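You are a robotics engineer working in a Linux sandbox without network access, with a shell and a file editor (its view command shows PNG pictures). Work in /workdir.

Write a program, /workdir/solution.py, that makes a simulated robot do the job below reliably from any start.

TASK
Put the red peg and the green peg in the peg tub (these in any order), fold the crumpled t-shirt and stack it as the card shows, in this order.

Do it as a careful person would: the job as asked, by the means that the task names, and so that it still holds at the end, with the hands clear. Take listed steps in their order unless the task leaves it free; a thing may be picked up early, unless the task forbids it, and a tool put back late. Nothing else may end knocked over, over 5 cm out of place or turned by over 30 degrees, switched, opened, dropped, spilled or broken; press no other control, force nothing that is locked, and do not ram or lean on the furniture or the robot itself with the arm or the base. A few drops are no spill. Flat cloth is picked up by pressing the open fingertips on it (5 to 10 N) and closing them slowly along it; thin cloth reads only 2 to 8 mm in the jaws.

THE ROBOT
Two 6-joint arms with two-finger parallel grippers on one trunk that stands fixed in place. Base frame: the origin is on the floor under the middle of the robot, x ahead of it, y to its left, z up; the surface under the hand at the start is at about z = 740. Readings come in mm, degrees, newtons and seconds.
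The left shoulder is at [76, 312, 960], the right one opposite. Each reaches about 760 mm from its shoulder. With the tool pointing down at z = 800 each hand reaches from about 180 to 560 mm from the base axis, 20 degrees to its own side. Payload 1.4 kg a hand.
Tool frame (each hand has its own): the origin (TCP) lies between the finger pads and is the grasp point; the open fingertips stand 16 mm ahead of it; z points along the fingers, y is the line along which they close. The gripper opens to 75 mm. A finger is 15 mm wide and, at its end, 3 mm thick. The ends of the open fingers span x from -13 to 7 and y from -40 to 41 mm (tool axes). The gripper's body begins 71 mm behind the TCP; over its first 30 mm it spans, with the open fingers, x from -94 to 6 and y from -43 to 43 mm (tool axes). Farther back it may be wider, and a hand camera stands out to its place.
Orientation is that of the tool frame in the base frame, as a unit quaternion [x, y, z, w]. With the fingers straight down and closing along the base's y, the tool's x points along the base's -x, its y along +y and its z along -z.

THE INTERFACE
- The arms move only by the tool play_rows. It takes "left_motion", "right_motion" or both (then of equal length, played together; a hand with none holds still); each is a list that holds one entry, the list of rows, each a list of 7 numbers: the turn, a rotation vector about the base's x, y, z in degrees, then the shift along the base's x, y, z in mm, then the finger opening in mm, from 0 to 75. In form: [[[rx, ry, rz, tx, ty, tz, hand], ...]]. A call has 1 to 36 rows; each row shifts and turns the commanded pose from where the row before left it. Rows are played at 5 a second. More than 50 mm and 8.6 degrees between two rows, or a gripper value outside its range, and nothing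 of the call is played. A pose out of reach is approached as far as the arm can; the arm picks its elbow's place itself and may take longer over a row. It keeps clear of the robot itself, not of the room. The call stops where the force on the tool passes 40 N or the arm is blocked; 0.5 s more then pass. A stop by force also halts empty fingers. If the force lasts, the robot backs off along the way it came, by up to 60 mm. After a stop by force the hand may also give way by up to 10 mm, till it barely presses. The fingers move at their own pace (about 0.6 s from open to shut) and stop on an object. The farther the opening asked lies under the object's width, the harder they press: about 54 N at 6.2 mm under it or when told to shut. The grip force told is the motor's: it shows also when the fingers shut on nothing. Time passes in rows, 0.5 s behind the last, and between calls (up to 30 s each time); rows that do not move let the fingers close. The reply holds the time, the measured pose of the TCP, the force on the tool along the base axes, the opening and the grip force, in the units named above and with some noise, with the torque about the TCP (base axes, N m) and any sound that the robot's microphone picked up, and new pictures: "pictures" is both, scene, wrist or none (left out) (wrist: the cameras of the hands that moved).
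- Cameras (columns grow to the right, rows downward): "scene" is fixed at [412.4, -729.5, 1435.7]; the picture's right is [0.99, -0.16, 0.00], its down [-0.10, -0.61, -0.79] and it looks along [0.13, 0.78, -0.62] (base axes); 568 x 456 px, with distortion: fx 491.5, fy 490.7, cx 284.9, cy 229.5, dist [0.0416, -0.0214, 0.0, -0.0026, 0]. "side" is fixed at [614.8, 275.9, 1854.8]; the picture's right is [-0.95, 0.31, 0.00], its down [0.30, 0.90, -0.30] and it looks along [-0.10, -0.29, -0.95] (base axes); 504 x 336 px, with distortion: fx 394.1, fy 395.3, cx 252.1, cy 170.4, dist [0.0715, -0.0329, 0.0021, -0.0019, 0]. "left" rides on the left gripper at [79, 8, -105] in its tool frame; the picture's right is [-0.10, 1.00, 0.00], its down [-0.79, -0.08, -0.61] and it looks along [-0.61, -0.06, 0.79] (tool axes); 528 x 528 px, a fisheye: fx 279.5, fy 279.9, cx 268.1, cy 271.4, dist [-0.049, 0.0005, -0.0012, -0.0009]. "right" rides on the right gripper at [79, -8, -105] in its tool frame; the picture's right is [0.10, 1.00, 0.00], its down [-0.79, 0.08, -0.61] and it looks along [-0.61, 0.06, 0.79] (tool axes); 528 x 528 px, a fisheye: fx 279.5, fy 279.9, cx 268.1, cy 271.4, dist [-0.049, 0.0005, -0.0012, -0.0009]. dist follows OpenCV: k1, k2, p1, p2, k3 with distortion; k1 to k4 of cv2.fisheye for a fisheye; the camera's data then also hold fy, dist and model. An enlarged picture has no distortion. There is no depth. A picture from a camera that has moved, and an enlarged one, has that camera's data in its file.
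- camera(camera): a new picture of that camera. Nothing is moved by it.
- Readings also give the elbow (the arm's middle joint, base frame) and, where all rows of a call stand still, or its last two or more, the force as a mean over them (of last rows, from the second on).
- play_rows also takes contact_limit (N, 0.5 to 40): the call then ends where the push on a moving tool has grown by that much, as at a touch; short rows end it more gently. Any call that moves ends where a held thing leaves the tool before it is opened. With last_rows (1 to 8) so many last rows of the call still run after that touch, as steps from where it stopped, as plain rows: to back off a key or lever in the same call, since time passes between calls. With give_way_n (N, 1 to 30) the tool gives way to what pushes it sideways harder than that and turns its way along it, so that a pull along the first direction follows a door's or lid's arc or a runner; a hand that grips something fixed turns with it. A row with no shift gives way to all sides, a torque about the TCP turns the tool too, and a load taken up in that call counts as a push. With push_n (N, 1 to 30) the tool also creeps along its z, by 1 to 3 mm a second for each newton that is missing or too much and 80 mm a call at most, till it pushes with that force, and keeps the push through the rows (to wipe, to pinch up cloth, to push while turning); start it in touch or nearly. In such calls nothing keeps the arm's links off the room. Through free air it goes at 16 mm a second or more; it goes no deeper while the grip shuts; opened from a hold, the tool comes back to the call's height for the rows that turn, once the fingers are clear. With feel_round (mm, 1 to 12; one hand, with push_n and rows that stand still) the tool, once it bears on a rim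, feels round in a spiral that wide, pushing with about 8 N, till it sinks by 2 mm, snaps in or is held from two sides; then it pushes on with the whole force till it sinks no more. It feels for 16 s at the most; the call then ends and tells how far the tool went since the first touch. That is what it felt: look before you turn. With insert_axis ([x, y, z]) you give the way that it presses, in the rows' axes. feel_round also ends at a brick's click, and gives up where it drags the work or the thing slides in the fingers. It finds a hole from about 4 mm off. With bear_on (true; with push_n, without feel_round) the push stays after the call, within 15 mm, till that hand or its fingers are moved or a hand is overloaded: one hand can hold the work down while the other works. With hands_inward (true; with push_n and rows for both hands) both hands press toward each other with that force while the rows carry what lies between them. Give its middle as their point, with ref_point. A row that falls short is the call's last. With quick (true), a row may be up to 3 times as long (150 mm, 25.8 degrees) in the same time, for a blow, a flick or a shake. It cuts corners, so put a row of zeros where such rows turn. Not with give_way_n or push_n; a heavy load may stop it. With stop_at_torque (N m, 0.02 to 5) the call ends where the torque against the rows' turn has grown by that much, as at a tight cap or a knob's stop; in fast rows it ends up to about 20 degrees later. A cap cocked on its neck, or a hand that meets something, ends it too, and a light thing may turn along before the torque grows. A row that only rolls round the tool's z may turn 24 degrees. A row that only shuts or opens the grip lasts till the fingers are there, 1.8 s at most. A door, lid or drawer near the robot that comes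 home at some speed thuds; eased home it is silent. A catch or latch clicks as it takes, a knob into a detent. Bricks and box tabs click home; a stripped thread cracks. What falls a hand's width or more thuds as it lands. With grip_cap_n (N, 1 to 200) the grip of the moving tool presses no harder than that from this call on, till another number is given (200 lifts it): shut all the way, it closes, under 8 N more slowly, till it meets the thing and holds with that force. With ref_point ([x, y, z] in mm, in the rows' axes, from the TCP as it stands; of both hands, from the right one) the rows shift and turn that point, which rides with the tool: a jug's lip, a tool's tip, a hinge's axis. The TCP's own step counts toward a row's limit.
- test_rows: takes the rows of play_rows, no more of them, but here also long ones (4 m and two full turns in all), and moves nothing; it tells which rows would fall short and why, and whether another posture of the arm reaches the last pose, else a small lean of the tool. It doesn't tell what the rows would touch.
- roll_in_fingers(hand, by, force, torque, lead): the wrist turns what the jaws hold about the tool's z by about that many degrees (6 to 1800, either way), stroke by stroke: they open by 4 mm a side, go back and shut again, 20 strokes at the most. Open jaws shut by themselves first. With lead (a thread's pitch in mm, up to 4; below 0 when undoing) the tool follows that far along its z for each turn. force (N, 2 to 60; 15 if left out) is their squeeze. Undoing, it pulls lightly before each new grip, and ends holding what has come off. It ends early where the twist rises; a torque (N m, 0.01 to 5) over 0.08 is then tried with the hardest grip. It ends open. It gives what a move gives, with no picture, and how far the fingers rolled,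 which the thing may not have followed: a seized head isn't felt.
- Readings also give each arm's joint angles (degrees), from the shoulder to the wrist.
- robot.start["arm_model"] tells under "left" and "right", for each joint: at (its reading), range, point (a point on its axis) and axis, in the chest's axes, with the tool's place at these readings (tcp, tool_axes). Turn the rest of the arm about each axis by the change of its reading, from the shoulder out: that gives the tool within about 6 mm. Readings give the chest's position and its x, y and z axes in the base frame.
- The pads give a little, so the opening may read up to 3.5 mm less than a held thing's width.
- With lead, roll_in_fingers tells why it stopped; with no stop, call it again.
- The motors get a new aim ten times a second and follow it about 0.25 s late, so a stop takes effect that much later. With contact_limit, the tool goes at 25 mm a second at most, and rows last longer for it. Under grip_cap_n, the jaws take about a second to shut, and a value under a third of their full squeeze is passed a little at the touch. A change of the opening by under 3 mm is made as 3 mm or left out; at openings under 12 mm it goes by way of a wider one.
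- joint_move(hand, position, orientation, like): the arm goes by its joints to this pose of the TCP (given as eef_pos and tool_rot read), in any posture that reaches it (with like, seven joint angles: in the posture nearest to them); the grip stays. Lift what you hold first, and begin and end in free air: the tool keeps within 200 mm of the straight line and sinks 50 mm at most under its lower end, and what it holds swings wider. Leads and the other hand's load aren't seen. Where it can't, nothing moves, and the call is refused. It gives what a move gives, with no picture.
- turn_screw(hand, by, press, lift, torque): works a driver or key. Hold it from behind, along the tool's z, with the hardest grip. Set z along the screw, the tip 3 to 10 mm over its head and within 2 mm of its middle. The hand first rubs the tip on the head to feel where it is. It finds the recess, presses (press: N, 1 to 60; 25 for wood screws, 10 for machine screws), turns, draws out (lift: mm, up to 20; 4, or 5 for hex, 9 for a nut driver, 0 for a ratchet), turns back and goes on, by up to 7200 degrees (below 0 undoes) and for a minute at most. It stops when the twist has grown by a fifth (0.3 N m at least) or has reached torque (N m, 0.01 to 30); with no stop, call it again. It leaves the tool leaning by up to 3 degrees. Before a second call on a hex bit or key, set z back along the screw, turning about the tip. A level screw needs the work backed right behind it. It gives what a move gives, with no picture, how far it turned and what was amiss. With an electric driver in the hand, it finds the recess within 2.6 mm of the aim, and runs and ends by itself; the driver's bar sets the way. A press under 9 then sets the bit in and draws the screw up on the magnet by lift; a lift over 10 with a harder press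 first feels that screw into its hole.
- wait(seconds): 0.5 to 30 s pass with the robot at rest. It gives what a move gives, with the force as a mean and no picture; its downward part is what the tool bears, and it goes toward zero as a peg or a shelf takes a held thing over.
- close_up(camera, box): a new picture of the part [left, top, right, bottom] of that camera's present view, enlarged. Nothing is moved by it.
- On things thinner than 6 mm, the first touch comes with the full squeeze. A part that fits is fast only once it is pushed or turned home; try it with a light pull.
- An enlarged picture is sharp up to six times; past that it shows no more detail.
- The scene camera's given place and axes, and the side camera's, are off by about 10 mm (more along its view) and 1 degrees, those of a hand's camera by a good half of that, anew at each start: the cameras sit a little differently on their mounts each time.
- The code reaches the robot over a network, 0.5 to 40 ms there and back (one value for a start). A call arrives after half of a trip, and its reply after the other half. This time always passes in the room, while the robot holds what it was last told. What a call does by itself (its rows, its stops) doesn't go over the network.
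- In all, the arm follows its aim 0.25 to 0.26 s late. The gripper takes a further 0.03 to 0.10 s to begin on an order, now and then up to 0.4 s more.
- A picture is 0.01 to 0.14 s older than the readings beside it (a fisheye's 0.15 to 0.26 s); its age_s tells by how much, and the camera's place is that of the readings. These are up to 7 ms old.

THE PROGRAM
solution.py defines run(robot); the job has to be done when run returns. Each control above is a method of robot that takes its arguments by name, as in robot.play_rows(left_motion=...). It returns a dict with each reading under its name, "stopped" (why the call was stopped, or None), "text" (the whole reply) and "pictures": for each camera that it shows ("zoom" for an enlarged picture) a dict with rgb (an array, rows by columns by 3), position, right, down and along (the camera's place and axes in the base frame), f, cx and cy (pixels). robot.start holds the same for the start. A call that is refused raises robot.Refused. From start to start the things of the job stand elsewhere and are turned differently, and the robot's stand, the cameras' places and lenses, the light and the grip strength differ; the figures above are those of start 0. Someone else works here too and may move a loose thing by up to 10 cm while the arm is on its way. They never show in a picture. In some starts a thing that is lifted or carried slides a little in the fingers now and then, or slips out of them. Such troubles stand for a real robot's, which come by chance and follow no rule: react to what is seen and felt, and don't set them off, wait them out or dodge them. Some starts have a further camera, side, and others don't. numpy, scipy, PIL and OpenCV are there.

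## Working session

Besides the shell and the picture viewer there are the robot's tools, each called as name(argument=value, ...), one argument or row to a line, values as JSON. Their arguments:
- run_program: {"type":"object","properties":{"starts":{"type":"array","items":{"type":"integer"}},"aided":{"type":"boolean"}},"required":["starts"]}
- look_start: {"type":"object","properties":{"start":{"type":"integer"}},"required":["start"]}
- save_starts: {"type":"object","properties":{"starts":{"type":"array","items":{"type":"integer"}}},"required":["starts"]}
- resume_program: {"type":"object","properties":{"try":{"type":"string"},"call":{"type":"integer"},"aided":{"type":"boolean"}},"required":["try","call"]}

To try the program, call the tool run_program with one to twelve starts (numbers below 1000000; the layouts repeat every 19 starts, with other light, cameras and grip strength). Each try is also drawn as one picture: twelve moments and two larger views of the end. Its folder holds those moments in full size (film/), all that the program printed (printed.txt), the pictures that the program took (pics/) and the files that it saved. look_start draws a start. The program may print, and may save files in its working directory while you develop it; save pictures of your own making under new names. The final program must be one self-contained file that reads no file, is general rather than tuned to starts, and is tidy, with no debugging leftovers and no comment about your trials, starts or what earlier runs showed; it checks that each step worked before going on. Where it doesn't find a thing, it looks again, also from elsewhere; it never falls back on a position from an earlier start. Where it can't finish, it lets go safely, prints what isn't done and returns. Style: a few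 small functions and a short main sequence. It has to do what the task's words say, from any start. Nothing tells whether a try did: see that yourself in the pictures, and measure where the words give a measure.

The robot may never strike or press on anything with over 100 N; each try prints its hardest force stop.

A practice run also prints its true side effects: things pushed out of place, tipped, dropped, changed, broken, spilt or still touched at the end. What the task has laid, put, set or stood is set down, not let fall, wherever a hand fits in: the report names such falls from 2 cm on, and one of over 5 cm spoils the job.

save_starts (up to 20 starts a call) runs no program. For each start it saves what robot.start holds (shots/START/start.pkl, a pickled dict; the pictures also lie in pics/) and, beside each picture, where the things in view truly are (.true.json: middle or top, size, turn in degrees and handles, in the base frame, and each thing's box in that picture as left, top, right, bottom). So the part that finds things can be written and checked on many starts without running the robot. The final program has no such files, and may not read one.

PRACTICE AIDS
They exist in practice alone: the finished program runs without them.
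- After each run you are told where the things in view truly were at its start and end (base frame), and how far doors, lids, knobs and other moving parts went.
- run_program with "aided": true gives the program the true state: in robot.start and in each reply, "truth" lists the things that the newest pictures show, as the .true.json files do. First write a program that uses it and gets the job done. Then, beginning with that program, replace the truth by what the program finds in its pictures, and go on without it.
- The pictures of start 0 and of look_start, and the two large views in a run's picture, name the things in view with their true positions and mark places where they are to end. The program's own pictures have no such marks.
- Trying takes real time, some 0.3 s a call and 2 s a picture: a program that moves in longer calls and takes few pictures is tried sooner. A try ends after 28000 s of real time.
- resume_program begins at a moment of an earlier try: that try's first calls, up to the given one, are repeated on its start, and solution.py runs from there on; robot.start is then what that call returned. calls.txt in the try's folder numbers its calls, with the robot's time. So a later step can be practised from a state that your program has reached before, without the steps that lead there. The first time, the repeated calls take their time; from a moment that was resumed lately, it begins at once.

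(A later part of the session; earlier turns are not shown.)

```bash
cd /workdir; cat my/kin.py my/see.py my/rig.py
```

```text
import itertools

import cv2
import numpy as np
from scipy import ndimage, optimize, stats
from scipy.spatial.transform import Rotation as Rot

TABLE = 740.0
BASE = {'left': np.array([60.0, 300.0, 960.0]), 'right': np.array([60.0, -300.0, 960.0])}
UP = np.array([0.0, 0.0, 1.0])
OPEN = 75.0
EASY_STRETCH = 502.0
TIP = np.array([0.0, 0.0, 16.0])
HAND_CORNERS = np.array([[79, 0, -121], [-94, 43, -100], [-94, -43, -100], [6, 43, -100], [6, -43, -100]])
HAND_SKIN = np.array([[x, side * y, z] for xs, y, z in (((-13, 7), 26, 0), ((-41, 7), 33, -30), ((-69, 7), 40, -60), ((-94, 6), 43, -87), ((97,), 25, -115))
                      for x in xs for side in (-1, 1)])


# ---------------------------------------------------------------- geometry of the arms

def unit(v):
    return v / np.maximum(np.linalg.norm(v, axis=-1, keepdims=True), 1e-9)


def length(v):
    return np.linalg.norm(v, axis=-1)


def heading(v):
    return np.degrees(np.arctan2(v[1], v[0]))


def way(angle):
    return np.array([np.cos(np.radians(angle)), np.sin(np.radians(angle))])


def wrap(angle):
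    return (angle + 180) % 360 - 180


def at(xy, height):
    return np.array([xy[0], xy[1], TABLE + height])


def turn(vector):
    """The matrix of a rotation vector in degrees."""
    return cv2.Rodrigues(np.radians(vector))[0]


def tool(yaw, tilt=0.0, lean=0.0):
    """Tool axes: fingers down, tipped by tilt toward the heading yaw, closing across that heading."""
    return turn(yaw * UP) @ turn([0, -tilt, 0]) @ turn([lean, 0, 0]) @ np.diag([-1.0, 1.0, -1.0])


def bearing(hand, pos):
    return heading(np.asarray(pos)[:2] - BASE[hand][:2])


def posture(hand, tip, rot):
    """The arm's angles for a pose of the fingertips (swing, shoulder, bend, pitch, lean, roll) and its stretch."""
    x, z = rot[:, 0], rot[:, 2]
    wrist = tip - 182.3 * z - 44.0 * x - BASE[hand]
    swing = np.arctan2(wrist[1], wrist[0])
    out, side = np.array([np.cos(swing), np.sin(swing), 0]), np.array([-np.sin(swing), np.cos(swing), 0])
    pitch = np.arctan2(z @ out, -z[2])
    ahead = np.cos(pitch) * out + np.sin(pitch) * UP
    far, high = wrist @ out - 20 - 74 * np.sin(pitch), wrist[2] + 74 * np.cos(pitch)
    span = np.hypot(far, high)
    bend = np.arccos(max(-1, min(1, (span ** 2 - 264 ** 2 - 252.2 ** 2) / (2 * 264 * 252.2))))
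    shoulder = np.arctan2(far, high) - np.arctan2(252.2 * np.sin(bend), 264 + 252.2 * np.cos(bend))
    return *np.degrees([swing, shoulder, bend, pitch, np.arcsin(z @ side), np.arctan2(-rot[:, 1] @ ahead, -x @ ahead)]), span


def slack(hand, tip, rot, stretch=514):
    """How far a pose of the fingertips lies inside the arm's limits (degrees; 2 mm count as one)."""
    swing, shoulder, bend, pitch, lean, roll, span = posture(hand, tip, rot)
    parts = tip + HAND_CORNERS @ rot.T
    return min(110 - abs(swing), shoulder + 60, 115 - shoulder, 143 - bend, 87 - abs(166.2 - pitch - shoulder - bend),
               75 - abs(lean), 116 - abs(roll), (stretch - span) / 2, np.max([parts[:, 0] - 176, abs(parts[:, 1]) - 450, parts[:, 2] - 925], 0).min() / 2)


def within_reach(hand, tip, rot):
    """The tool axes, rolled back and pitched no more than the arm needs to bring the fingertips to tip."""
    axis = np.r_[way(bearing(hand, tip) - 90), 0]

    def pitched(pitch):
        axes = turn(pitch * axis) @ rot
        roll = posture(hand, tip, axes)[5]
        return axes @ turn((roll - np.clip(roll, -112, 112)) * UP)

    room = lambda pitch: min(2, slack(hand, tip, pitched(pitch), EASY_STRETCH))
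    if room(0) >= 2:
        return pitched(0)
    best = max(sorted(range(-60, 131, 10), key=abs), key=room)
    for step in np.sign(best) * np.array([5, 2.5, 1.2, 0.6]):
        best -= step * (room(best - step) >= 2)
    return pitched(best)


def bent(hand, pos, rot, errors):
    """The true pose of the tool, from the pose read and its errors (turn and shift, in the arm's own plane)."""
    plane = turn(bearing(hand, pos) * UP)
    return pos + plane @ errors[3:6], turn(plane @ errors[:3]) @ rot


def crowding(tip, rot, blocks):
    """How deep the hand would stand in the things on the table."""
    parts = tip + HAND_SKIN @ rot.T
    return sum(np.minimum(8 - block.distance(parts[:, :2]), TABLE + block.size[2] + 8 - parts[:, 2]).max().clip(0) for block in blocks)


def stance(hand, tip, along, strict, blocks=(), steepest=40, leans=(0, -8, 8, -16, 16), tilt=0):
    """The cost and the turn (yaw, tilt, lean) of the easiest way to bring the fingertips to tip, closing across the heading along."""
    ahead, best = bearing(hand, tip), (np.inf, None)
    turns = itertools.product(ahead + np.arange(-110, 111, 10), range(-20, steepest + 1, 5), leans)
    for cost, *turned in sorted((strict * wrap(2 * (y - along)) ** 2 / 240 + abs(y - ahead) / 20 + abs(t - tilt) / 2 + abs(l), y, t, l) for y, t, l in turns):
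        if cost < min(best[0], 110) and slack(hand, tip - 8 * UP, tool(*turned)) >= 3:
            best = min(best, (cost + 2 * crowding(tip, tool(*turned), blocks), turned))
    return best


# ---------------------------------------------------------------- cameras

class View:
    """A picture and the pose of its camera."""

    def __init__(self, picture, hidden=None):
        self.rgb, self.place = picture['rgb'], np.array(picture['position'], float)
        self.axes = np.array([picture[k] for k in ('right', 'down', 'along')], float)
        self.focal = np.array([picture['f'], picture.get('fy', picture['f'])])
        self.centre = np.array([picture['cx'], picture['cy']])
        self.dist = np.array(picture.get('dist', np.zeros(4)))
        self.fisheye = picture.get('model') == 'fisheye'
        self.hidden = np.zeros(self.rgb.shape[:2], bool) if hidden is None else hidden

    def pixels(self, points):
        d = (points - self.place) @ self.axes.T
        r = np.hypot(d[..., 0], d[..., 1]) + 1e-9
        angle = np.arctan2(r, d[..., 2])
        t = angle if self.fisheye else np.tan(np.minimum(angle, 1.0))
        t = t * (1 + t * t * (self.dist[0] + t * t * self.dist[1]))
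        return np.where((angle < (1.04 if self.fisheye else 0.85))[..., None], d[..., :2] * (t / r)[..., None] * self.focal + self.centre, -99)

    def rays(self, pixels):
        """Directions of pixels in the camera's own axes."""
        p = (pixels - self.centre) / self.focal
        t = r = np.linalg.norm(p, axis=-1, keepdims=True)
        for _ in range(6):
            t = r / (1 + t * t * (self.dist[0] + t * t * self.dist[1]))
        angle = t if self.fisheye else np.arctan(t)
        return np.concatenate([unit(p) * np.sin(angle), np.cos(angle)], -1)

    def toward(self, xy):
        """The direction of a place on the table, in the camera's own axes."""
        return unit(at(xy, 0) - self.place) @ self.axes.T

    def above(self, grid, height=0.0):
        """The picture as seen from straight above, on a level plane, and where it shows that plane."""
        uv = self.pixels(grid.points(height)).astype(np.float32)
        return cv2.remap(self.rgb, uv, None, cv2.INTER_LINEAR), cv2.remap(np.uint8(~self.hidden), uv, None, cv2.INTER_NEAREST) > 0


class Grid:
    """Cells on the table: rows run along x, columns along y."""

    def __init__(self, low, high, cell):
        self.low, self.cell = np.array(low, float), cell
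        self.shape = tuple(np.ceil((np.array(high) - self.low) / cell).astype(int))

    def xy(self, cells):
        return self.low + np.asarray(cells) * self.cell

    def cells(self, xy):
        return (np.asarray(xy)[..., :2] - self.low) / self.cell

    def points(self, height=0.0):
        return np.dstack([self.xy(np.moveaxis(np.indices(self.shape), 0, -1)), np.full(self.shape, TABLE + height)])

    def fill(self, polygon):
        return cv2.fillPoly(np.zeros(self.shape, np.uint8), [np.int32(16 * self.cells(polygon)[:, ::-1])], 1, shift=4) > 0


def colours(rgb):
    """Masks of the colours that matter."""
    hue, sat, val = np.moveaxis(cv2.cvtColor(cv2.GaussianBlur(rgb, (0, 0), 0.7).astype(np.float32) / 255, cv2.COLOR_RGB2HSV), -1, 0)
    masks = {name: ((hue - low) % 360 < high - low) & (sat > pure) & (val > 0.1) for name, (low, high, pure) in HUES.items()}
    return {**masks, 'cloth': masks['yellow'] | masks['red'] | masks['teal'], 'grey': (sat < 0.3) | (val < 0.15), 'dark': (sat < 0.3) & (val < 0.4)}


def finger_mask(views):
    """The pixels of a hand's camera that show its own gripper: dark and colourless in every view."""
    rgb = np.array([cv2.GaussianBlur(v.rgb, (0, 0), 0.8) for v in views], float)
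    chroma = np.sort(rgb.max(-1) - rgb.min(-1), axis=0)[-2:].mean(0)
    parts, _ = ndimage.label(ndimage.binary_opening(chroma < 0.4 * np.median(chroma[120:220, 150:380])))
    return (parts > 0) & np.isin(parts, parts[344, 150:390])


def finger_tips(mask):
    """The pixels of the two fingertips."""
    tips = []
    for left in (150, 290):
        parts, _ = ndimage.label(mask[200:345, left:left + 100])
        part = np.argwhere(parts == np.bincount(parts[-1][parts[-1] > 0]).argmax())
        tips.append(part[part[:, 0] <= part[:, 0].min() + 2].mean(0)[::-1] + [left, 199])
    return np.array(tips)


def grain(view):
    """The table's grain as seen from above, and the places where a whole patch of it shows."""
    rgb, seen = view.above(MAP)
    near = length(MAP.points() - view.place) < 2.2 * (view.place[2] - TABLE)
    wood = np.float32(ndimage.minimum_filter(seen & near & (ndimage.uniform_filter(np.float32(colours(rgb)['wood']), 3) > 0.5), 7))
    grey = np.log(rgb[..., :2].sum(-1, dtype=np.float32) + 20)
    fine, broad = (cv2.GaussianBlur(grey * wood, (0, 0), s) / (cv2.GaussianBlur(wood, (0, 0), s) + 1e-6) for s in (0.9, 5))
    return (fine - broad) * wood, ndimage.uniform_filter(wood, 2 * PATCH + 1) > 0.85


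def shifts(one, other, reach, most):
    """Patches of grain that two views share: their cells in each, and how sure each direction is."""
    found, edge = [], PATCH + reach
    shared = np.argwhere((one[1] & other[1])[edge:-edge:18, edge:-edge:18]) * 18 + edge
    for r, c in shared[::1 + len(shared) // most]:
        patch = one[0][r - PATCH:r + PATCH + 1, c - PATCH:c + PATCH + 1]
        score = cv2.matchTemplate(other[0][r - edge:r + edge + 1, c - edge:c + edge + 1], patch, cv2.TM_CCOEFF_NORMED)
        i, j = np.unravel_index(score.argmax(), score.shape)
        if score[i, j] > 0.6 and 0 < i < 2 * reach and 0 < j < 2 * reach:
            s = score[i - 1:i + 2, j - 1:j + 2]
            twist = (s[0, 2] + s[2, 0] - s[0, 0] - s[2, 2]) / 4
            sharp = np.array([[2 * s[1, 1] - s[0, 1] - s[2, 1], twist], [twist, 2 * s[1, 1] - s[1, 0] - s[1, 2]]]) + 0.002 * np.eye(2)
            if np.linalg.det(sharp) > 0:
                step = np.linalg.solve(sharp, [s[2, 1] - s[0, 1], s[1, 2] - s[1, 0]]).clip(-2, 2) / 2
                found.append(((r, c), (r + i - reach + step[0], c + j - reach + step[1]), np.linalg.cholesky(sharp / np.trace(sharp))))
    return found


def mounted(hand, pose, picture, errors):
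    """The true place and axes of a hand's camera; errors: of the joints, then of the camera's mount."""
    pos, rot = bent(hand, *pose, errors)
    axes = np.array([picture[k] for k in ('right', 'down', 'along')]) @ pose[1]
    return (pos + rot @ (pose[1].T @ (picture['position'] - pose[0]) + errors[9:12]),
            axes @ (rot @ turn(errors[6:9])).T)


def soft(gaps, scale):
    """Residuals that grow ever more slowly beyond the scale, so that false matches do little harm."""
    size = length(gaps)[:, None] + 1e-9
    return (gaps / size * scale * np.sqrt(np.log1p((size / scale) ** 2))).ravel()


def calibrate(shots, hidden, tips):
    """The errors of both arms that make all shots (hand, pose, picture) agree on the table's grain, and the views."""
    hands = [shot[0] for shot in shots]
    views = [View(picture, hidden[hand]) for hand, _, picture in shots]
    spread = np.r_[ERROR_SPREAD, ERROR_SPREAD, np.tile(PLAY_SPREAD, len(shots))]

    def errors(x):
        return dict(zip(BASE, (x * spread)[:24].reshape(2, 12)))

    def cameras(x):
        play = np.pad((x * spread)[24:].reshape(-1, 6), ((0, 0), (0, 6)))
        return map(np.array, zip(*[mounted(*shot, errors(x)[shot[0]] + p) for shot, p in zip(shots, play)]))

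    def misses(x, which, rays, weights, scale):
        places, axes = cameras(x)
        d = np.einsum('npi,npij->npj', rays, axes[which])
        far = (TABLE - places[which][..., 2]) / d[..., 2]
        hits = (places[which] + d * far[..., None])[..., :2]
        out = [x, soft(np.einsum('ni,nij->nj', hits[:, 0] - hits[:, 1], weights) * (300 / far.mean(1))[:, None], scale)]
        for hand in BASE:
            k = hands.index(hand)
            place, seen = mounted(*shots[k], np.r_[np.zeros(6), errors(x)[hand][6:]])
            pos, rot = shots[k][1]
            out.append(500 * (unit(pos + FINGERTIPS @ rot.T - place) @ seen.T - views[k].rays(tips[hand])).ravel())
        return np.concatenate(out)

    x = np.zeros(len(spread))
    for reach, scales in ((22, (10, 3)), (10, (3,)), (5, (1.5,))):
        grains = [grain(view) for view in views]
        pairs = [((i, j), [views[i].toward(MAP.xy(a)), views[j].toward(MAP.xy(b))], weight)
                 for i in range(len(views)) for j in range(i) for a, b, weight in shifts(grains[i], grains[j], reach, 50)]
        for scale in scales:
            x = optimize.least_squares(misses, x, args=(*map(np.array, zip(*pairs)), scale), max_nfev=5).x
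        for view, place, axes in zip(views, *cameras(x)):
            view.place, view.axes = place, axes
        log('calib', len(pairs), round(np.median(np.abs(misses(x, *map(np.array, zip(*pairs)), 100)[len(x):])), 2))  # dev
    return errors(x), views


def chart(views):
    """The grain of the whole table, put together from several views."""
    grains = [grain(view) for view in views]
    weights = np.array([(fine != 0) / length(MAP.points() - view.place) ** 4 for view, (fine, _) in zip(views, grains)])
    whole = (weights * [fine for fine, _ in grains]).sum(0) / (weights.sum(0) + 1e-20)
    return np.float32(whole), ndimage.uniform_filter(np.float32(whole != 0), 2 * PATCH + 1) > 0.85


def locate(shot, hidden, errors, table):
    """The view of a shot, with the play of the joints taken out by matching it to the table's grain."""
    pose = lambda x: mounted(*shot, errors + np.r_[x * PLAY_SPREAD, np.zeros(6)])

    def misses(x, rays, places, weights, scale):
        place, axes = pose(x)
        d = rays @ axes
        return np.r_[x, soft(np.einsum('ni,nij->nj', (place + d * (TABLE - place[2]) / d[:, 2:])[:, :2] - places, weights), scale)]

    view, x = View(shot[2], hidden), np.zeros(6)
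    view.place, view.axes = pose(x)
    for reach, scales in ((24, (15, 5)), (7, (4, 1.5))):
        found = [(view.toward(MAP.xy(a)), MAP.xy(b), weight) for a, b, weight in shifts(grain(view), table, reach, 90)]
        for scale in scales if len(found) >= 8 else ():
            x = optimize.least_squares(misses, x, args=(*map(np.array, zip(*found)), scale), max_nfev=6).x
        view.place, view.axes = pose(x)
        log('locate', len(found), np.round(x * PLAY_SPREAD, 1), found and round(np.median(np.abs(misses(x, *map(np.array, zip(*found)), 100)[6:])), 2))  # dev
    return view


MAP = Grid((60, -800), (860, 700), 2.0)
PATCH = 16
FINGERTIPS = np.array([[3.0, -39.5, 16.0], [3.0, 39.5, 16.0]])
ERROR_SPREAD = np.array([2, 2, 2, 2, 2, 3, 0.6, 0.6, 0.6, 5, 5, 5])
PLAY_SPREAD = np.array([0.4, 0.5, 0.8, 2, 2, 2])
HUES = {'red': (-15, 15, 0.45), 'wood': (15, 35, 0.25), 'yellow': (35, 70, 0.42), 'green': (80, 165, 0.25), 'teal': (170, 206, 0.25), 'blue': (206, 240, 0.4)}


# ---------------------------------------------------------------- the two arms

def pose(xy, height, yaw, tilt=0.0, lean=0.0, grip=0.0):
    """A waypoint: the place of the fingertips, the turn of the tool and the opening."""
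    return np.array([xy[0], xy[1], TABLE + height, yaw, tilt, lean, grip], float)


def other(hand):
    return 'left' if hand == 'right' else 'right'


def motion(rows, first=0):
    """As many rows as one call takes."""
    return {hand + '_motion': [np.array(r[first:first + 36]).tolist()] for hand, r in rows.items()}


class Rig:
    """Moves the fingertips along waypoints and takes pictures whose pose is known."""

    def __init__(self, robot):
        self.robot, self.last = robot, robot.start
        self.errors = {hand: np.zeros(12) for hand in BASE}
        self.sent, self.aim, self.hidden, self.table = {}, {}, {}, None
        for hand in BASE:
            self.settle(hand, OPEN)

    def settle(self, hand, grip):
        """Takes the place where the hand is as its aim."""
        self.sent[hand] = self.read(hand)
        pos, rot = bent(hand, *self.sent[hand], self.errors[hand])
        yaw, tilt, lean = Rot.from_matrix(rot @ tool(0)).as_euler('ZYX', degrees=True)
        self.aim[hand] = np.r_[pos + rot @ TIP, bearing(hand, pos) + wrap(yaw - bearing(hand, pos)), -tilt, lean, grip]

    def read(self, hand):
        return np.array(self.last[hand + '_eef_pos']), Rot.from_quat(self.last[hand + '_tool_rot']).as_matrix()

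    def tip(self, hand):
        pos, rot = bent(hand, *self.read(hand), self.errors[hand])
        return pos + rot @ TIP

    def width(self, hand):
        return self.last[hand + '_grip_width']

    def order(self, hand, waypoint):
        """The pose that the motors must read to bring the fingertips to a waypoint."""
        tip, rot = bent(hand, waypoint[:3], tool(*waypoint[3:6]), -self.errors[hand])
        rot = within_reach(hand, tip, rot)
        return tip - rot @ TIP, rot

    def step(self, hand, pos, rot):
        return np.r_[Rot.from_matrix(rot @ self.sent[hand][1].T).as_rotvec(degrees=True), pos - self.sent[hand][0]]

    def rows(self, goals, speed, quick):
        """Rows that take the hands from their aims to the goals together."""
        limits = np.array([min(speed / 5, 120 if quick else 44), 25 if quick else 8.3])
        gaps = [goals[hand] - self.aim[hand] for hand in goals]
        count = int(np.ceil(max(1, *(length(gap[:3]) / limits[0] for gap in gaps), *(length(gap[3:6]) / limits[1] for gap in gaps))))
        rows = {hand: [] for hand in goals}
        for share in np.arange(1, count + 1) / count:
            waypoints = {hand: self.aim[hand] + share * gap for hand, gap in zip(goals, gaps)}
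            orders = {hand: self.order(hand, waypoint) for hand, waypoint in waypoints.items()}
            parts = int(np.ceil(max(1, *(length(self.step(hand, *order)[:3]) / limits[1] for hand, order in orders.items()))))
            for left in range(parts, 0, -1):
                for hand, order in orders.items():
                    step = np.round(self.step(hand, *order) / left, 1)
                    self.sent[hand] = self.sent[hand][0] + step[3:], turn(step[:3]) @ self.sent[hand][1]
                    rows[hand].append([*step, waypoints[hand][6]])
        self.aim.update({hand: goal.copy() for hand, goal in goals.items()})
        return rows

    def play(self, rows, **options):
        """Plays rows in as many calls as they need; tells whether all were played."""
        for first in range(0, len(next(iter(rows.values()))), 36):
            self.last = self.robot.play_rows(**motion(rows, first), **options)
            report(self, rows, first)  # dev
            short = bool(self.last['stopped']) or 'out of reach' in self.last['text']
            if short:
                for hand in rows:
                    self.settle(hand, rows[hand][first:first + 36][-1][6])
                return False
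        return True

    def plan(self, paths, speed, quick):
        """Rows that take each hand through its waypoints, leg by leg together."""
        paths = {hand: np.atleast_2d(path) for hand, path in paths.items()}
        legs = [self.rows({hand: path[min(i, len(path) - 1)] for hand, path in paths.items()}, pace, quick)
                for i, pace in enumerate(np.broadcast_to(speed, max(map(len, paths.values()))))]
        return {hand: [row for leg in legs for row in leg[hand]] for hand in paths}

    def go(self, paths, speed=240.0, **options):
        return self.play(self.plan(paths, speed, options.get('quick')), **options)

    def can(self, paths):
        """Whether the arms would get through their waypoints, clear of each other."""
        kept = dict(self.sent), dict(self.aim)
        rows = self.plan(paths, 600, True)
        self.sent, self.aim = kept
        text = self.robot.test_rows(**motion(rows))['text']
        log('can', text[:170])  # dev
        return 'fall short' not in text

    def grip(self, hands, opening):
        """Opens or shuts the fingers where they are."""
        for _ in range(2):
            if self.go({hand: np.r_[self.aim[hand][:6], opening] for hand in hands}):
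                return

    def let_go(self, hands, opening, height=None):
        """Opens the fingers, after sinking straight down to a height if one is given, and lifts the hands clear."""
        if height is not None:
            self.go({hand: np.r_[self.aim[hand][:2], TABLE + height, self.aim[hand][3:]] for hand in hands}, 160)
        self.go({hand: [np.r_[self.aim[hand][:6] + (0, 0, up, 0, 0, 0), opening] for up in (1.2, 2.4, 3.6, 110)] for hand in hands}, [6.5, 6.5, 6.5, 220])

    def shot(self, hand):
        return hand, self.read(hand), self.robot.camera(camera=hand)['pictures'][hand]

    def look(self, hand):
        self.last = self.robot.wait(seconds=0.5)
        return locate(self.shot(hand), self.hidden[hand], self.errors[hand], self.table)

    def dash(self, paths):
        """A quick move of empty hands through free air."""
        return self.go(paths, 450, quick=True)

    def draw_in(self):
        """Draws both hands in toward their shoulders before they swing to the front, clear of anything beside the table."""
        self.go({hand: [pose(BASE[hand][:2] + 190 * way(angle), 260, angle, 30, grip=OPEN) for angle in (bearing(hand, self.aim[hand]), 0)] for hand in BASE})

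    def tour(self):
        """Shots of the table from many poses of both hands."""
        shots = []
        for poses in SURVEY:
            self.go({hand: np.r_[p, OPEN] for hand, p in zip(BASE, poses)})
            shots += [self.shot(hand) for hand in BASE]
        return shots

    def survey(self):
        """Views of the whole table; the first time it learns the errors of both arms from them."""
        shots = self.tour()
        if self.table is not None:
            return [locate(shot, self.hidden[shot[0]], self.errors[shot[0]], self.table) for shot in shots]
        masks = {hand: finger_mask([View(shot[2]) for shot in shots if shot[0] == hand]) for hand in BASE}
        self.hidden = {hand: ndimage.binary_dilation(mask, iterations=3) for hand, mask in masks.items()}
        self.errors, views = calibrate(shots, self.hidden, {hand: finger_tips(mask) for hand, mask in masks.items()})
        self.table = chart(views)
        return views

    def overview(self, hand):
        """A view from high above, with the other hand out of the way."""
        self.dash({other(hand): PARK[other(hand)], hand: OVERVIEW[hand]})
        return self.look(hand)


SURVEY = [((300, 260, 980, -10, 0, 0), (330, -150, 980, 20, 0, 0)),
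          ((430, 230, 920, 10, 0, 0), (430, -330, 920, -20, 0, 0)),
          ((480, 130, 940, -30, 12, 0), (440, -420, 950, -70, 0, 0)),
          ((350, 130, 930, -80, 0, 0), (480, -200, 930, 50, 8, 0)),
          ((335, 110, 1110, -140, -17, 18), (400, -400, 960, 60, 0, 0)),
          ((260, 300, 980, -30, 0, 0), (300, -215, 1090, 140, -20, -13))]
OVERVIEW = {'left': np.r_[SURVEY[-2][0], OPEN], 'right': np.r_[SURVEY[-1][1], OPEN]}
PARK = {'left': pose((235, 295), 220, -10, grip=OPEN), 'right': pose((280, -450), 220, -10, grip=OPEN)}
```

```bash
cd /workdir; cat my/shirt.py my/spread.py
```

```text
# ---------------------------------------------------------------- seeing the shirt

WORK = Grid((100, -800), (800, 400), 2.0)
WHOLE_HALF = np.array([(158, 0), (164, 256), (205, 250), (235, 340), (139, 397), (53, 438), (0, 420)])
YOKELESS_HALF = np.array([(152, 0), (160, 210), (245, 265), (240, 295), (150, 300), (0, 312)])
DIAGONAL = np.r_[[(130, 255), (215, 290), (205, 340)], WHOLE_HALF[4:], WHOLE_HALF[::-1] * (-1, 1)]
SHAPES = {'whole': (np.r_[WHOLE_HALF, WHOLE_HALF[::-1] * (-1, 1)], (0, 90, 180, 270)),
          'yokeless': (np.r_[YOKELESS_HALF, YOKELESS_HALF[::-1] * (-1, 1)], (180,)),
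          'diagonal': (DIAGONAL, (40,)), 'mirrored': (DIAGONAL * (-1, 1), (-40,))}
PRINT = ((-80, 210), (80, 210), (80, 340), (-80, 340))
CORNERS = {'sleeve': ((228, 320), (1, 0.3)), 'hem': ((158, 0), (1, -1))}


class Flat:
    """Where the shirt lies if it is flat. Its own axes: u from its middle to the left of the way it faces, v from its hem."""

    def __init__(self, x):
        self.facing = wrap(x[2])
        self.axes = np.array([way(x[2] + 90), way(x[2])])
        self.hem = x[:2] - 215 * self.axes[1]

    def place(self, uv):
        return self.hem + np.asarray(uv) @ self.axes

    def own(self, xy):
        return (xy - self.hem) @ self.axes.T


class Shirt:
    """The loose shirt as a view shows it."""

    def __init__(self, view, blocks):
        rgb, seen = view.above(WORK, 3)
        masks = colours(rgb)
        for block in blocks:
            seen &= ~ndimage.binary_dilation(block.cover(view, WORK), iterations=6)
        parts, count = ndimage.label(ndimage.binary_opening(ndimage.binary_closing(masks['cloth'] & seen, iterations=2)))
        self.mask = ndimage.binary_fill_holes(parts == np.argmax([0, *ndimage.sum(masks['yellow'], parts, range(1, count + 1))])) & (count > 0)
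        self.evidence = np.where(self.mask, 1, np.where(seen & ~masks['dark'], -1, -0.3))
        self.places = WORK.xy(np.argwhere(self.mask))
        self.print = self.mask & (masks['red'] | masks['teal'])
        self.face_up = (self.mask & masks['red']).sum() * WORK.cell ** 2 > 300

    def around(self, place):
        return self.places[length(self.places - place) < 40]

    def inward(self, place):
        """The way from a place on the outline into the cloth."""
        return unit(self.around(place).mean(0) - place)

    def bluntness(self, place):
        """The share of a place's surroundings that is cloth."""
        return len(self.around(place)) * WORK.cell ** 2 / (np.pi * 40 ** 2)

    def tips(self, toward):
        """The corners of the outline, those farthest in a direction and the sharp ones first."""
        return sorted(hull(self.places), key=lambda place: 200 * self.bluntness(place) - place @ toward)

    def fit(self, outline, facings, beyond=0):
        """The share of what lies beyond an x that doesn't match an outline, and where that outline matches best."""
        evidence = self.evidence * (WORK.points()[..., 0] > beyond)

        def overlap(x):
            flat = Flat(x)
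            return evidence[WORK.fill(flat.place(outline))].sum() + self.print[WORK.fill(flat.place(PRINT))].sum()

        starts = [np.r_[self.places.mean(0) - Flat(np.r_[0, 0, facing]).place(outline.mean(0) * 0.9), facing] for facing in facings]
        flat = Flat(max((climb(overlap, start, (15, 15, 8)) for start in starts), key=overlap))
        return (WORK.fill(flat.place(outline)) != self.mask)[evidence != 0].sum() / max(1, (evidence == 1).sum()), flat

    def recognise(self):
        """The name of the shape that it lies in (None if it is none of the known ones), and where."""
        misfit, flat, shape = min(((*self.fit(*SHAPES[shape]), shape) for shape in SHAPES), key=lambda fit: fit[0])
        log('fit', shape, round(flat.facing), '%.3f' % misfit, 'up' if self.face_up else 'down')  # dev
        return shape if misfit < (0.15 if shape == 'yokeless' else 0.2) else None, flat

    def corner(self, flat, part, side):
        """The place of a sleeve's end or of a corner of the hem; side is 1 where u is positive, else -1."""
        where, outward = np.array(CORNERS[part]) * (side, 1)
        gaps = length(self.places - flat.place(where))
        near = self.places[gaps < gaps.min() + 70]
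        return near[(near @ (outward @ flat.axes)).argmax()]

    def edge(self, flat, side, low, high):
        """The outline's u on one side as a straight line over v (slope, offset), from where it shows between two values of v."""
        own = flat.own(self.places)
        rim = np.array([(side * (side * band[:, 0]).max(), v) for v in range(low, high, 10) if len(band := own[abs(own[:, 1] - v) < 3])])
        rim = rim[self.evidence[tuple(np.int32(WORK.cells(flat.place(rim + (8 * side, 0)))).T)] == -1]
        return stats.theilslopes(*rim.T)[:2] if len(rim) > 3 else None


# ---------------------------------------------------------------- spreading the shirt

LEFT_Y = -160.0
TWIST = {'left': 35, 'right': 100}


def see_shirt(rig, blocks, tag=''):
    view = rig.overview('right')
    snap(rig, tag, view, blocks)  # dev
    return Shirt(view, blocks)


def moved(waypoint, x=0.0, y=0.0, z=0.0, grip=None):
    return np.r_[waypoint[:3] + (x, y, z), waypoint[3:6], waypoint[6] if grip is None else grip]


def grasp_pose(hand, edge, inward, bite, opening, blocks):
    """The waypoint from which the fingers gather a bite of cloth from its edge, or None if it is out of reach."""
    xy = edge + (bite - opening / 2) * inward
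    turned = stance(hand, at(xy, -4), heading(inward) + 90, 0.4, blocks, leans=(0,))[1]
    return turned and pose(xy, 0, *turned, grip=opening)


def reaches(rig, shirt, edges, blocks):
    """Whether the hands get to these places on the edge at the same time."""
    spots = {hand: grasp_pose(hand, edge, shirt.inward(edge), 30, 40, blocks) for hand, edge in edges.items()}
    return all(spot is not None for spot in spots.values()) and rig.can({hand: [moved(spot, z=130), moved(spot, z=2)] for hand, spot in spots.items()})


def holds(rig, hands):
    return all(0.7 < rig.width(hand) < 20 for hand in hands)


def pinch(rig, spots, depth=11):
    """Presses the open fingertips on the cloth at these waypoints and closes them along it; tells whether all hold it."""
    log('pinch', spots)  # dev
    if not rig.dash({hand: moved(spot, z=130) for hand, spot in spots.items()}):
        return False
    rig.go({hand: [moved(spot, z=36), moved(spot, z=2)] for hand, spot in spots.items()}, [220, 60])
    low = {hand: moved(spot, z=max(rig.tip(hand)[2] - spot[2], 0) - depth) for hand, spot in spots.items()}
    steps = ((2, None), (0.8, None), (-1.6, 0), (-0.4, 0), (0.8, 0))
    if not rig.go({hand: [moved(spot, z=by, grip=grip) for by, grip in steps] for hand, spot in low.items()}, [70, 6.5, 6.5, 6.5, 6.5]):
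        rig.grip(spots, 0)
    return holds(rig, spots)


def take(rig, hands, spot_for):
    """Pinches the cloth with each hand, biting deeper where one came up empty; spot_for gives the waypoints."""
    empty = list(hands)
    for deeper in (0, 14, 28):
        spots = {hand: spot_for(hand, deeper) for hand in empty}
        if any(spot is None for spot in spots.values()):
            break
        pinch(rig, spots)
        empty = [hand for hand in hands if not holds(rig, [hand])]
        if not empty:
            return True
        rig.let_go(empty, 40)
    rig.let_go(hands, 40)
    return False


def take_edges(rig, shirt, edges, blocks, bite=36, opening=46):
    return take(rig, edges, lambda hand, deeper: grasp_pose(hand, edges[hand], shirt.inward(edges[hand]), bite + deeper, min(OPEN, opening + deeper), blocks))


def carry(rig, steps, gap, speed=220):
    """Takes both hands, a gap apart, through steps (left x, height, right x, height); the tools turn with the line between them."""
    first = {hand: rig.aim[hand].copy() for hand in BASE}
    paths = {hand: [] for hand in BASE}
    for left_x, left_height, right_x, right_height in steps:
        turned = wrap(heading((left_x - right_x, gap)) - heading(first['left'] - first['right']))
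        for hand, xy, height in (('left', (left_x, LEFT_Y), left_height), ('right', (right_x, LEFT_Y - gap), right_height)):
            twist = np.clip(first[hand][3] + turned - bearing(hand, xy), -TWIST[hand], TWIST[hand])
            paths[hand].append(pose(xy, height, bearing(hand, xy) + twist))
    return rig.go(paths, speed) and holds(rig, BASE)


def hang(rig, left_height, right_height):
    """Lifts the shirt by both hands and draws them apart till it is taut; gives the gap between them along y, or None."""
    gap = np.sqrt(max(length(rig.aim['left'][:2] - rig.aim['right'][:2]), 260) ** 2 - (left_height - right_height) ** 2) - 20
    rig.go({hand: moved(rig.aim[hand], z=70) for hand in BASE})
    while carry(rig, [(420, left_height, 420, right_height)], gap):
        lag = gap - (rig.tip('left') - rig.tip('right'))[1]
        log('stretch', round(gap), round(lag), np.round(rig.last['left_force']), np.round(rig.last['right_force']))  # dev
        if lag > 9 or gap > 480:
            return gap - 2.5 * max(lag - 6, 0)
        gap += 25


def spread_out(rig, shirt, edges, blocks):
    """Hangs the shirt from two places and lays it down toward the robot."""
    if take_edges(rig, shirt, edges, blocks):
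        gap = hang(rig, 440, 440)
        laid = gap and carry(rig, [(x, height, x, height) for x, height in ((595, 440), (570, 360), (410, 180), (258, 20))], gap)
        rig.let_go(BASE, 44, None if laid else 60)


def string_out(rig, shirt, tips, blocks):
    """Hangs the shirt from the first of the tips in reach and trails it over the table, so that the corner farthest from it ends up at the right."""
    tip = next((tip for tip in tips if grasp_pose('right', tip, shirt.inward(tip), 42, 60, blocks) is not None), tips[0])
    if take_edges(rig, shirt, {'right': tip}, blocks, 42, 60):
        path = [moved(rig.aim['right'], z=140), pose((340, -420), 540, -15), pose((340, -690), 545, -45), pose((340, -400), 275, -15), pose((340, -115), 22, 30)]
        laid = rig.go({'right': path}) and holds(rig, ['right'])
        rig.let_go(['right'], 50, None if laid else 60)


def flatten(rig, blocks):
    """Spreads the shirt by its ends, then by its sleeves, till it offers its own left sleeve and hem corner; gives it and those places, or None."""
    strung, toward, chance = False, -90, np.random.default_rng(0)
    for _ in range(LIMIT):
        shirt = see_shirt(rig, blocks, 'look')
        shape, flat = shirt.recognise()
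        tips = shirt.tips(way(toward))
        edges = {'left': shirt.tips(way(90))[0], 'right': tips[0]}
        if shape:
            side = -1 if shape == 'yokeless' or shirt.face_up else 1
            edges = {'left': shirt.corner(flat, 'sleeve', side),
                     'right': shirt.corner(flat, 'sleeve', -side) if shape == 'diagonal' else shirt.corner(flat, 'hem', side)}
            tips.insert(0, edges['left'])
        strung = not ((shape or strung and length(edges['left'] - edges['right']) > 420) and reaches(rig, shirt, edges, blocks))
        if strung:
            string_out(rig, shirt, tips, blocks)
        elif shape in ('yokeless', 'whole'):
            return shirt, edges
        else:
            spread_out(rig, shirt, edges, blocks)
        toward = -90 if strung else chance.uniform(-50, 50)
```

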